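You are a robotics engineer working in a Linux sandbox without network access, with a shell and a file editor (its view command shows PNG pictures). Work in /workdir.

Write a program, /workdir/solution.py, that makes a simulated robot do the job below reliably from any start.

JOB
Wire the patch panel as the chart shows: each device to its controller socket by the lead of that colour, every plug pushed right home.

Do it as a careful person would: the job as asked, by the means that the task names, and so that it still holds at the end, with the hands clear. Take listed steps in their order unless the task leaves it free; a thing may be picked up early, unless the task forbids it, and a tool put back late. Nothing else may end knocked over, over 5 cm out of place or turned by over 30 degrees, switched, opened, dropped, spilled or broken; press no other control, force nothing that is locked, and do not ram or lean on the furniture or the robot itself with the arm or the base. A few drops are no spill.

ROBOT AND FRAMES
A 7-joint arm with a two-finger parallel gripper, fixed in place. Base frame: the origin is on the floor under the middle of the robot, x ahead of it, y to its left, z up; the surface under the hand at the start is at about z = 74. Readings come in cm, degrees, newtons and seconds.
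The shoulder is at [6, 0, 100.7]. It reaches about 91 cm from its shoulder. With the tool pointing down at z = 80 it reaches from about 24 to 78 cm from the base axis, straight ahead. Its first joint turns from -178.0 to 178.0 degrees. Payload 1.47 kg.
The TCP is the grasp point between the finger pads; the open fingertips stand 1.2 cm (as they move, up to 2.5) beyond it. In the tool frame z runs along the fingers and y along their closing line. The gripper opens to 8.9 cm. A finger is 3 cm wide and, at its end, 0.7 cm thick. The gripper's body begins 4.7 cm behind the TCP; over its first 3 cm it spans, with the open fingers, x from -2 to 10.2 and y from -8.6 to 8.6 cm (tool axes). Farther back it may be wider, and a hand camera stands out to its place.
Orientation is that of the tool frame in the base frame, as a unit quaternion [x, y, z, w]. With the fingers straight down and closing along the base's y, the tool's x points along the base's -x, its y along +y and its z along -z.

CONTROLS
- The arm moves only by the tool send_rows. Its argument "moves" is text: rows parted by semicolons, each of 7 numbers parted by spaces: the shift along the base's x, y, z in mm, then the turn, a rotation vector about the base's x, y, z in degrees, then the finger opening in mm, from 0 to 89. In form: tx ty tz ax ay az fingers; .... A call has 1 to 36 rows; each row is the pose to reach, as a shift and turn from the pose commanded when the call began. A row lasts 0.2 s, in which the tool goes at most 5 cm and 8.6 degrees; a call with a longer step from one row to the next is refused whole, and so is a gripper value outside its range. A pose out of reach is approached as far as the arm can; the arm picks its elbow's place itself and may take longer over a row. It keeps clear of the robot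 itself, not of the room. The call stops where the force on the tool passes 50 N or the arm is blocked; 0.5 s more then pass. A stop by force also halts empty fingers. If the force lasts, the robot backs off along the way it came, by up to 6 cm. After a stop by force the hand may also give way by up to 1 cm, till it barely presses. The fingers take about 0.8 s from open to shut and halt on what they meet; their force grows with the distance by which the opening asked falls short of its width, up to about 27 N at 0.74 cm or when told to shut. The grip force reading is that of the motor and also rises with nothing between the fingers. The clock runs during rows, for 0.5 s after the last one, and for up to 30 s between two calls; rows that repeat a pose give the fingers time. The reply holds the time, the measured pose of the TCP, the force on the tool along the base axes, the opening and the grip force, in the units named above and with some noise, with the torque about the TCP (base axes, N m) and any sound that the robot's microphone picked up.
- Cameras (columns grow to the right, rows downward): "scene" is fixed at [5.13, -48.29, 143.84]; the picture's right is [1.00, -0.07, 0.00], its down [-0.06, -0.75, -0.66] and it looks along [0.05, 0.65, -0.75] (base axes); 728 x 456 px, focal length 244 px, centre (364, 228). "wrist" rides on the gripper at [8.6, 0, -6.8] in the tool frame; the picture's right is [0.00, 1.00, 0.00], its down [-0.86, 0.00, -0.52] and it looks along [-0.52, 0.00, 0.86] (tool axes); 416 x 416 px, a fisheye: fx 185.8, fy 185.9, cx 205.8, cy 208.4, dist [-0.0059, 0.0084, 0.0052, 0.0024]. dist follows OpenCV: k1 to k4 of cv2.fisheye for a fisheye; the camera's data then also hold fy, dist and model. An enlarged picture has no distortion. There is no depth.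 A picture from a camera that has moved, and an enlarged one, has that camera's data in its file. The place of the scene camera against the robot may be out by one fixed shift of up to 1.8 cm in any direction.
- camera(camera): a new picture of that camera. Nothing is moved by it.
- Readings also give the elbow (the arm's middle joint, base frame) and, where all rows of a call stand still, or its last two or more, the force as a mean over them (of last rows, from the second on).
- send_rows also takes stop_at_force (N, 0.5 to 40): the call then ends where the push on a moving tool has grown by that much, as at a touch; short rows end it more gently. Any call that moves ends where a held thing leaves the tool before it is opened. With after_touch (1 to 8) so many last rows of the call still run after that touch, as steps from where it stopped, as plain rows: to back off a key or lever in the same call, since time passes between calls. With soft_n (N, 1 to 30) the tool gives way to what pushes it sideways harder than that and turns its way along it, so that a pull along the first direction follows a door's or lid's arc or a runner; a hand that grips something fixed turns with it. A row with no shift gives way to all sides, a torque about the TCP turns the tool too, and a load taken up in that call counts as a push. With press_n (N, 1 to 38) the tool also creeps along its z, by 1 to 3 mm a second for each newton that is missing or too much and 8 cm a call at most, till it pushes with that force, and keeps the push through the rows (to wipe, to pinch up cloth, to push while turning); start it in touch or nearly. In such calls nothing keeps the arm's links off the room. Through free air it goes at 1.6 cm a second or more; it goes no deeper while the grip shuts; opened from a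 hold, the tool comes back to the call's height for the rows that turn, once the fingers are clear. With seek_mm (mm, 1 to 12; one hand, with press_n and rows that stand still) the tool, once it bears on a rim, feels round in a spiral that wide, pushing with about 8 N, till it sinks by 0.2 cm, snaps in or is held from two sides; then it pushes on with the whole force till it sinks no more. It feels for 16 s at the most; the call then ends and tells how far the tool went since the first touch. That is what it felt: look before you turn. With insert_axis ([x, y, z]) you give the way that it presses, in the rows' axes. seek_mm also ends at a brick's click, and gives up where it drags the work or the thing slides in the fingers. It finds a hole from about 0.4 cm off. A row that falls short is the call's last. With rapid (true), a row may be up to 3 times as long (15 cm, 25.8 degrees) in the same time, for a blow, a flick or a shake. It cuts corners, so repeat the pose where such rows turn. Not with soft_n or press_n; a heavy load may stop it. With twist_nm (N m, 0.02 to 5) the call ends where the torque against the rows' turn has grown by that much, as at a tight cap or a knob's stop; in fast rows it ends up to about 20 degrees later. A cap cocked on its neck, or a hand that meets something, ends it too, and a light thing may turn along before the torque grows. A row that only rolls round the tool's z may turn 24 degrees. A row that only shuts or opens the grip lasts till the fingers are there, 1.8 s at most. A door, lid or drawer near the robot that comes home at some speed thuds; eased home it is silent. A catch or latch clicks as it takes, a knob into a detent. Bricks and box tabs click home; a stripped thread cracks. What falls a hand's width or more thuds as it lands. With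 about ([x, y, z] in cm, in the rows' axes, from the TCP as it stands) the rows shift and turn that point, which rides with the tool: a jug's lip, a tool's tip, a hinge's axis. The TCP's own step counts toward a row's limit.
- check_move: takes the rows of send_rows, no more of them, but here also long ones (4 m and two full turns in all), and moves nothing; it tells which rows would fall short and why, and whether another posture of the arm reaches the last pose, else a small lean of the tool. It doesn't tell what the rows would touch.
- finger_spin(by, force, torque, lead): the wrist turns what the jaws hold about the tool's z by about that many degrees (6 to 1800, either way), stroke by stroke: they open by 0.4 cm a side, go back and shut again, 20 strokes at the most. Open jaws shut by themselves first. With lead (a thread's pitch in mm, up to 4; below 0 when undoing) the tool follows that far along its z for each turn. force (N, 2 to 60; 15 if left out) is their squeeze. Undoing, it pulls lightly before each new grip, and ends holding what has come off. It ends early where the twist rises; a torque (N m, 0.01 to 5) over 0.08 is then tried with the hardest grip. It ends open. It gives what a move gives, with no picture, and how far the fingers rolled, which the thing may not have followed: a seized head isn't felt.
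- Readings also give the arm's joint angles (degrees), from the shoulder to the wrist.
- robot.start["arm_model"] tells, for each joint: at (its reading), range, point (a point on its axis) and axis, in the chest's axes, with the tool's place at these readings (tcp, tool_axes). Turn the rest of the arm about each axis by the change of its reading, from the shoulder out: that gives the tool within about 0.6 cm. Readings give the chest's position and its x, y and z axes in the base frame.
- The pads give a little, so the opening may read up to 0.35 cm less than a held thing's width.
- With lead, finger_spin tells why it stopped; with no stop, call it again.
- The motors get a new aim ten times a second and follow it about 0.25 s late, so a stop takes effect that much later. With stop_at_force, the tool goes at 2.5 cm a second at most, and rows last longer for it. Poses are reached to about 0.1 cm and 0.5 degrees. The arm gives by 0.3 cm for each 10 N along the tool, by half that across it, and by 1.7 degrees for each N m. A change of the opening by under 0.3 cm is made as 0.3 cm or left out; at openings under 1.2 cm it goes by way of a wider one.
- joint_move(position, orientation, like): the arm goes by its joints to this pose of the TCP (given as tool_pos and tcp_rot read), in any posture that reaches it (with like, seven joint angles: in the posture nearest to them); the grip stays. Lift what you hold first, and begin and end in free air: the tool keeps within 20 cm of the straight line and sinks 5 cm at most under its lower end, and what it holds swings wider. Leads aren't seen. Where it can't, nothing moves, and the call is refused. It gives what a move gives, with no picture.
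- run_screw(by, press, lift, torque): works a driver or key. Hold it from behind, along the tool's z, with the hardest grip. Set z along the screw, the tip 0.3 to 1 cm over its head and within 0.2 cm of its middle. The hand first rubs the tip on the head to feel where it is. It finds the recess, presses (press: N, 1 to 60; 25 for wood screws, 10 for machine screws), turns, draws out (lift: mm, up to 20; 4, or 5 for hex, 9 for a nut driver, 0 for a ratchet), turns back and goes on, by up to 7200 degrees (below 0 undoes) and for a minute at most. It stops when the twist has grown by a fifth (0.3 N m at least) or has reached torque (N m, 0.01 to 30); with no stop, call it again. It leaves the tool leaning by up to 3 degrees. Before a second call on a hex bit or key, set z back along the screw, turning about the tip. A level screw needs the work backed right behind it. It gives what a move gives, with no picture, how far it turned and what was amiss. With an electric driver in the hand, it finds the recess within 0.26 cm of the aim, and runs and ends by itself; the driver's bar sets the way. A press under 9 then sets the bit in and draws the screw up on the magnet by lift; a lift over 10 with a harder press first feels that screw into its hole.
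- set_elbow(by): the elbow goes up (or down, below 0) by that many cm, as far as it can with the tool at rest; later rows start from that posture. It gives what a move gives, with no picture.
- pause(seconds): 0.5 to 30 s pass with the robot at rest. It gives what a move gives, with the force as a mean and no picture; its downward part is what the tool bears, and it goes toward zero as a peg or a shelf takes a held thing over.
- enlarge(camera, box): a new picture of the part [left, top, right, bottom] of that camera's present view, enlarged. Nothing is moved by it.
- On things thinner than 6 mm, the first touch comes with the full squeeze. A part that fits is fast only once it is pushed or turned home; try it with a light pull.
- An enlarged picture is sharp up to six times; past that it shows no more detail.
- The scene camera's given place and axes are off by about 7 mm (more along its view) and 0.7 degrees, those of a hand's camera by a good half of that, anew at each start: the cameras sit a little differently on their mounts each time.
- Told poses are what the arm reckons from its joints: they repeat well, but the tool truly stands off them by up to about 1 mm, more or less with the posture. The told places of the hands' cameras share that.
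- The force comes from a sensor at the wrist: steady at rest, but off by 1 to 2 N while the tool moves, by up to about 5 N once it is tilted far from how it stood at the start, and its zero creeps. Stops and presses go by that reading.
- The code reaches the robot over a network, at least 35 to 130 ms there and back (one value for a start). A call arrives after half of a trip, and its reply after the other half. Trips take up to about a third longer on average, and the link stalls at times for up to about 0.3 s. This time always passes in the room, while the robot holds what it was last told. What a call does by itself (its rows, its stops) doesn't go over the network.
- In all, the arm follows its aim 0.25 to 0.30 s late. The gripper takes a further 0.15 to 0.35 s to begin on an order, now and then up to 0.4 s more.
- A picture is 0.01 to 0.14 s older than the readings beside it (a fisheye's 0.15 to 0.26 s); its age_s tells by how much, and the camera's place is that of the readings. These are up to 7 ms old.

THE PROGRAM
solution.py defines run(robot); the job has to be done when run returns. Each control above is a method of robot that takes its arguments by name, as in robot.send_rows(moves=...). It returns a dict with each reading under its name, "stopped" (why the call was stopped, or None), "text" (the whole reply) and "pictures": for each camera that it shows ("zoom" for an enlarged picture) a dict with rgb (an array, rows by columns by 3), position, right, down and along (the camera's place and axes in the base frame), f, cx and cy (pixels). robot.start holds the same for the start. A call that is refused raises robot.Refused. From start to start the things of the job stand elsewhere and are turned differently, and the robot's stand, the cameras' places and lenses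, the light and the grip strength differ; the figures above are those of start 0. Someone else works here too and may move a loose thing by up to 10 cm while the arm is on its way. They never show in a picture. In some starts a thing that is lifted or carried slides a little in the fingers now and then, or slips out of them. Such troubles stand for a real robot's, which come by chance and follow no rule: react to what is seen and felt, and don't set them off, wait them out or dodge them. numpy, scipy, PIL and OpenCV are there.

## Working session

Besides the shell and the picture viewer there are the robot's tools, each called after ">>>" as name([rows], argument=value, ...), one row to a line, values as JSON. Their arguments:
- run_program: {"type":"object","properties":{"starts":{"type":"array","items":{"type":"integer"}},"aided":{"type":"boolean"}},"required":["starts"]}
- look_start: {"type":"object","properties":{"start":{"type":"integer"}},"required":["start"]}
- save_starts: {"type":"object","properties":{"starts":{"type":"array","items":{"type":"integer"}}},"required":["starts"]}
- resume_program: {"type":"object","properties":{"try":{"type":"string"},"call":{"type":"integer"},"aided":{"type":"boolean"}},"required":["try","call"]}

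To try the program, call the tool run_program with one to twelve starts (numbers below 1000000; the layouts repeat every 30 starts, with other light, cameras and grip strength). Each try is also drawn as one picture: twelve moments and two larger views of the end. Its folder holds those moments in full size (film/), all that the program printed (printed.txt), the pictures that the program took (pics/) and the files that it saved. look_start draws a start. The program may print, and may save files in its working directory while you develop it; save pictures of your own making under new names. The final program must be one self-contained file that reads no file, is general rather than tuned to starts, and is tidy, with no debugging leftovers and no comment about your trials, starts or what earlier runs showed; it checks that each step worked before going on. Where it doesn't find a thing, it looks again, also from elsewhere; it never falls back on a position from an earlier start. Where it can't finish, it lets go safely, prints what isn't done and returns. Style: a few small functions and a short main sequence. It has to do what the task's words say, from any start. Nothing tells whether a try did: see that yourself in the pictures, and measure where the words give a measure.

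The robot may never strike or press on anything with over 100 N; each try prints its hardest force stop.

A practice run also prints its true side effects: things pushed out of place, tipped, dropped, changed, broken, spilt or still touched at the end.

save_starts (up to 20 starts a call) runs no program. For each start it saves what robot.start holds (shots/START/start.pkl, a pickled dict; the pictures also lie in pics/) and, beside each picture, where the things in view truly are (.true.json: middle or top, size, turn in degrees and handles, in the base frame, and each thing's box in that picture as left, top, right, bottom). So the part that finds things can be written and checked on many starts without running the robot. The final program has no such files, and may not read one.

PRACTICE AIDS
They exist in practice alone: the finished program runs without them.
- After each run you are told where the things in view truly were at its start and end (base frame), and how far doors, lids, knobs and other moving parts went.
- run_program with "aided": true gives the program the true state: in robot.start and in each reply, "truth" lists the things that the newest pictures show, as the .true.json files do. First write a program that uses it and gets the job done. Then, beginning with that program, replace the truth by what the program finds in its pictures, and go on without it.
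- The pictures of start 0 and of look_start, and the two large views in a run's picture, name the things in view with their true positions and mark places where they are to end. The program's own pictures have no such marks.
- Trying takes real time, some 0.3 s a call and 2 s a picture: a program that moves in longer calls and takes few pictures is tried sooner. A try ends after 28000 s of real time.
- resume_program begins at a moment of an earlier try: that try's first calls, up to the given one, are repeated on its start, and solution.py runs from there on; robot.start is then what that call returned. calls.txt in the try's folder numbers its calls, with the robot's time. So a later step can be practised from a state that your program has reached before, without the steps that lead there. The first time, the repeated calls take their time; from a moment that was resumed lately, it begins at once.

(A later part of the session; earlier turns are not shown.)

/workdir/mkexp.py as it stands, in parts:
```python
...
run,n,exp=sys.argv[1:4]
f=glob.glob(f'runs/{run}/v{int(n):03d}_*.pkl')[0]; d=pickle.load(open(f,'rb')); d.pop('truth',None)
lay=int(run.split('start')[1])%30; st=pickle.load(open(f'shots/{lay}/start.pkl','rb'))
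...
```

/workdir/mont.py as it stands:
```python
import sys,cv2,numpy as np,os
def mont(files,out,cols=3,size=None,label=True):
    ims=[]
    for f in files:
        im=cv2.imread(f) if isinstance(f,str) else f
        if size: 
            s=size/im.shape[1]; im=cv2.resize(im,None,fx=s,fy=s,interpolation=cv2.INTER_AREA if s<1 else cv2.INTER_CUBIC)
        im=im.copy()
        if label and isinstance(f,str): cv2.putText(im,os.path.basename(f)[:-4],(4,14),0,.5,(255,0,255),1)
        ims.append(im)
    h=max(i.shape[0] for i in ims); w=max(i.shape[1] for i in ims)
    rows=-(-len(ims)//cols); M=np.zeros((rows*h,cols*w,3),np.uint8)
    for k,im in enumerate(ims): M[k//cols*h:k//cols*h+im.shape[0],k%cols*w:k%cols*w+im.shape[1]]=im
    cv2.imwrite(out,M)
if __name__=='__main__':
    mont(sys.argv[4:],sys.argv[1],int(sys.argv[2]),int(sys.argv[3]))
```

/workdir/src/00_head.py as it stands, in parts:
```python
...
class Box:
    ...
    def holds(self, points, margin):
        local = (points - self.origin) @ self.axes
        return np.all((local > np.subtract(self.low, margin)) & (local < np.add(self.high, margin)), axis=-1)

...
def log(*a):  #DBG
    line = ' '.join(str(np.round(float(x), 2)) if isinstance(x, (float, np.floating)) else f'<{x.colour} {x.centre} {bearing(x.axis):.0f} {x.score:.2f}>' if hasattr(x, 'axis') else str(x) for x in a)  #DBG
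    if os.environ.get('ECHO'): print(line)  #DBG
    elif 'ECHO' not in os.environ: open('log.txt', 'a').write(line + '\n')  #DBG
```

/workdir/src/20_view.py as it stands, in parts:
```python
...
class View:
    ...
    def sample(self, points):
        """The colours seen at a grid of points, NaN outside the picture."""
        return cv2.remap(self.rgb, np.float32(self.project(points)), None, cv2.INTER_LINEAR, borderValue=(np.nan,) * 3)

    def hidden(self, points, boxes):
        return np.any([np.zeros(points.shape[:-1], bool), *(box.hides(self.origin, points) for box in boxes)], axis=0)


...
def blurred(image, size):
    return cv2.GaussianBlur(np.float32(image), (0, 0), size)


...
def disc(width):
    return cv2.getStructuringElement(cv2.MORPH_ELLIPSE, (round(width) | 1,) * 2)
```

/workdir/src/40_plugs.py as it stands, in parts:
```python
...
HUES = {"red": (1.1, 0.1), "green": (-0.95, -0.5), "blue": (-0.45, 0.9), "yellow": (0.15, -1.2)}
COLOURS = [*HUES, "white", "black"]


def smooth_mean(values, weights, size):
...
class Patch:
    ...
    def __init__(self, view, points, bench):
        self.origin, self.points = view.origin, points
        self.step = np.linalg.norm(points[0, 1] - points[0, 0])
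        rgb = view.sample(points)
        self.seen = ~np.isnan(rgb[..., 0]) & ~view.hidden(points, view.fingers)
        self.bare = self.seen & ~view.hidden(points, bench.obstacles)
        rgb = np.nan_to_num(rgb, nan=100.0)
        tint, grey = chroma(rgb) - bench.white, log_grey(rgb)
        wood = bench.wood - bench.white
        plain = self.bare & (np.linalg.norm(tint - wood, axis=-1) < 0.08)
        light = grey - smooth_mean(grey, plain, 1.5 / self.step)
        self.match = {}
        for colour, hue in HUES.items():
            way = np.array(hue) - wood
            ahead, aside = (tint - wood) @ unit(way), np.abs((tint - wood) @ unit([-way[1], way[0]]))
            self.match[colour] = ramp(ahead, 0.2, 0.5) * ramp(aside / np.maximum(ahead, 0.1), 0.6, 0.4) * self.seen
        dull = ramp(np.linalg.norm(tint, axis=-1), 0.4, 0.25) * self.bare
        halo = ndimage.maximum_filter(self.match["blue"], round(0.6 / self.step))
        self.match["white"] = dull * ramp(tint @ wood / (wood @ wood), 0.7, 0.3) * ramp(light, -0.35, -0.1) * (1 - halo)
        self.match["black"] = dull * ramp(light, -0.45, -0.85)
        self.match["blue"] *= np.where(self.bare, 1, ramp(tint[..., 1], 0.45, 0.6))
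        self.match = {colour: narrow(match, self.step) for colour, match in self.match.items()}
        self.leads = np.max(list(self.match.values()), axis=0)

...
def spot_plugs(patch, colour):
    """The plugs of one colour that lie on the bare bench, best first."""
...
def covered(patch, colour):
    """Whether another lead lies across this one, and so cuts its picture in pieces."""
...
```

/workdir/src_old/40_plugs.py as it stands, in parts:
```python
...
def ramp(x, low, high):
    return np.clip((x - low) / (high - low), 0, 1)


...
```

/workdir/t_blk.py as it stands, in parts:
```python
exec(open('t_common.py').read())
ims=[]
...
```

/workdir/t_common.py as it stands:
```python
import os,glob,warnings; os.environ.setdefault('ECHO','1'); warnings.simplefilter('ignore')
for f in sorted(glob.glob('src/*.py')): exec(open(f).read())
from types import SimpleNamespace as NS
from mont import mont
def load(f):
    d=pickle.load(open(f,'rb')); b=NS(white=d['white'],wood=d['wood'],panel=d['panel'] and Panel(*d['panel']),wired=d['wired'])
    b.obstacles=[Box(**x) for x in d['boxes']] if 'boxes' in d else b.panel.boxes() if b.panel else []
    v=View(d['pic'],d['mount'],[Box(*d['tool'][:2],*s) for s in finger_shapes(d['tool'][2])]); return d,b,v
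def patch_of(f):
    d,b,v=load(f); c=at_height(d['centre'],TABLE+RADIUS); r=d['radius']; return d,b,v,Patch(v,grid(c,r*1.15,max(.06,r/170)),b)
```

View /workdir/v/m.jpg

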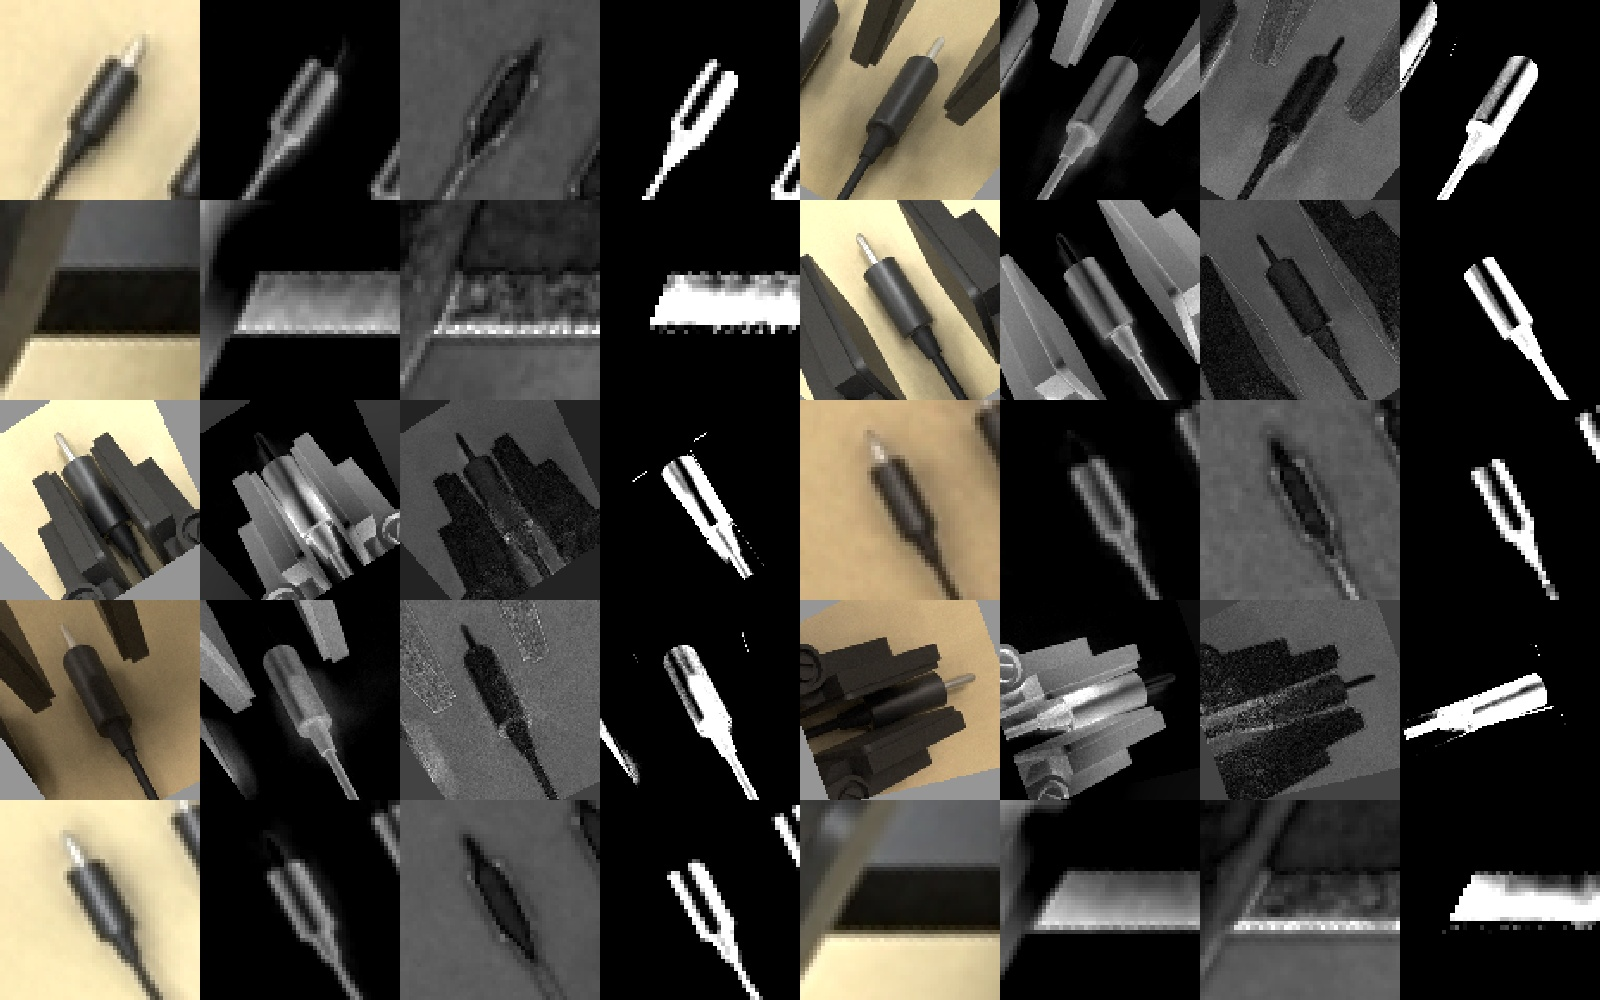

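```bash
cd /workdir && python - <<'EOF'
s=open('src/40_plugs.py').read()
a=s.index('        dull = ramp('); b=s.index('        self.match["blue"] *=')
s=s[:a]+'''        self.bare &= blurred(plain, 2 / self.step) > 0.35 * blurred(self.bare, 2 / self.step)
        dull = ramp(np.linalg.norm(tint, axis=-1), 0.4, 0.25) * self.bare
        neutral, black = dull * ramp(tint @ wood / (wood @ wood), 0.7, 0.3), np.float32(dull * ramp(light, -0.45, -0.85))
        gloss = cv2.morphologyEx(black, cv2.MORPH_CLOSE, disc(0.8 / self.step))
        halo = ndimage.maximum_filter(self.match["blue"], round(0.6 / self.step))
        self.match["black"] = np.maximum(black, gloss * neutral)
        self.match["white"] = neutral * ramp(light, -0.35, -0.1) * (1 - halo) * (1 - gloss)
'''+s[b:]
s=s.replace('''self.bare = self.seen & ~view.hidden(points, bench.obstacles)
''','''self.bare = self.seen & ~view.hidden(points, bench.obstacles) & WORK_AREA.holds(points, 0)
''')
s=s.replace('''COLOURS = [*HUES, "white", "black"]
''','''COLOURS = [*HUES, "white", "black"]
WORK_AREA = Box(np.zeros(3), np.eye(3), (24, -66, 0), (100, 66, 200))
''')
open('src/40_plugs.py','w').write(s)
EOF
cat > t_cov.py <<'EOF'
exec(open('t_common.py').read()); import sys
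ims=[]; PAL=dict(red=(0,0,255),green=(0,200,0),blue=(255,80,0),yellow=(0,255,255),white=(255,255,255),black=(255,0,255))
for spec in sys.argv[1:]:
    run,n=spec.split(':'); f=glob.glob(f'runs/{run}/v{int(n):03d}_*.pkl')[0]; d,b,v,p=patch_of(f)
    rgb=np.nan_to_num(v.sample(p.points),nan=100)[...,::-1]; m=np.dstack([p.bare*60.]*3)
    for c in COLOURS: m=m*(1-p.match[c][...,None])+p.match[c][...,None]*PAL[c]
    m=np.uint8(m[::-1,::-1]).copy(); ims+=[np.uint8(np.clip(rgb[::-1,::-1]*1.2,0,255)).copy(),m]
    for c in COLOURS:
        P=spot_plugs(p,c)
        if P: log(spec,c,covered(p,c),*[f'{q.centre[:2]} {q.heading:.0f} {q.score:.2f}' for q in P])
mont(ims,'v/m.jpg',4,450)
EOF
python t_cov.py 012_start0:62 012_start0:60 012_start3:10 012_start8:10 012_start8:11 012_start1:10 012_start3:11 012_start8:27
```

```text
012_start0:62 blue True [ 48.79 -35.14] -150 1.00 [ 46.67 -31.75] -150 1.00
012_start0:62 yellow True [ 63.25 -29.15] -160 0.99 [ 61.66 -25.6 ] -150 0.94 [ 64.87 -24.05] 20 0.74 [ 73.25 -24.36] -50 0.68 [ 65.53 -25.96] -140 0.61
012_start0:62 black False [ 37.92 -43.61] 150 0.99 [ 40.09 -40.28] 150 0.97
012_start0:60 red False [64.24 12.82] 10 0.61
012_start0:60 blue False [ 46.78 -31.61] -150 0.99 [ 61.54 -27.58] 30 0.64 [ 54.21 -31.52] -150 0.63
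012_start0:60 yellow True [ 61.31 -25.72] -150 0.83 [ 62.39 -29.07] -100 0.58
012_start3:10 red True [51.89 35.24] -160 0.99 [49.92 39.42] -160 0.95
012_start3:10 green True [41.31 42.16] -170 0.99 [40.32 37.93] 180 0.97
012_start3:10 white False [37.86 20.48] 160 0.98 [36.45 16.67] 160 0.97 [45.71 20.79] 50 0.76
012_start8:10 red False [51.81 26.6 ] 170 0.99 [51.35 24.54] 160 0.96
012_start8:10 green True [41.73 24.2 ] -170 0.98 [41.16 20.16] 180 0.97
012_start8:10 white False [36.31  3.9 ] -170 0.88
012_start8:11 blue False [ 41.67 -42.86] -160 0.99 [ 43.36 -47.01] -160 0.99
012_start8:11 yellow True [ 41.02 -36.65] 140 0.99 [ 43.42 -33.4 ] 140 0.98
012_start8:11 black False [ 55.99 -54.86] -150 0.98 [ 54.15 -51.33] -150 0.96
012_start1:10 red False [42.01 23.54] 150 1.00 [39.89 20.15] 150 0.99 [53.74 11.56] -20 0.78
012_start1:10 green False [61.35 36.81] 170 0.98 [60.56 32.8 ] 170 0.96
012_start1:10 white True [51.69 14.16] -140 0.95 [49.24 17.21] -140 0.91
012_start3:11 blue True [ 46.25 -13.46] 150 1.00 [ 44.13 -16.85] 150 1.00
012_start3:11 yellow True [ 39.05 -10.07] -160 0.86 [37.09 -6.64] -160 0.80
012_start3:11 white True [ 71.91 -58.36] -10 0.97 [ 61.53 -58.16] 180 0.85 [ 58.33 -59.79] -70 0.73 [ 69.61 -58.07] 170 0.67 [ 64.39 -58.07] 10 0.65 [ 43.48 -60.58] 0 0.61
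012_start3:11 black False [ 48.56 -40.71] -150 0.91 [ 46.87 -37.04] -150 0.89
012_start8:27 blue False [ 41.89 -42.79] -160 0.99 [ 44.4  -46.28] -170 0.89
012_start8:27 yellow True [ 41.1  -36.72] 140 1.00 [ 43.7  -33.67] 150 0.99
```

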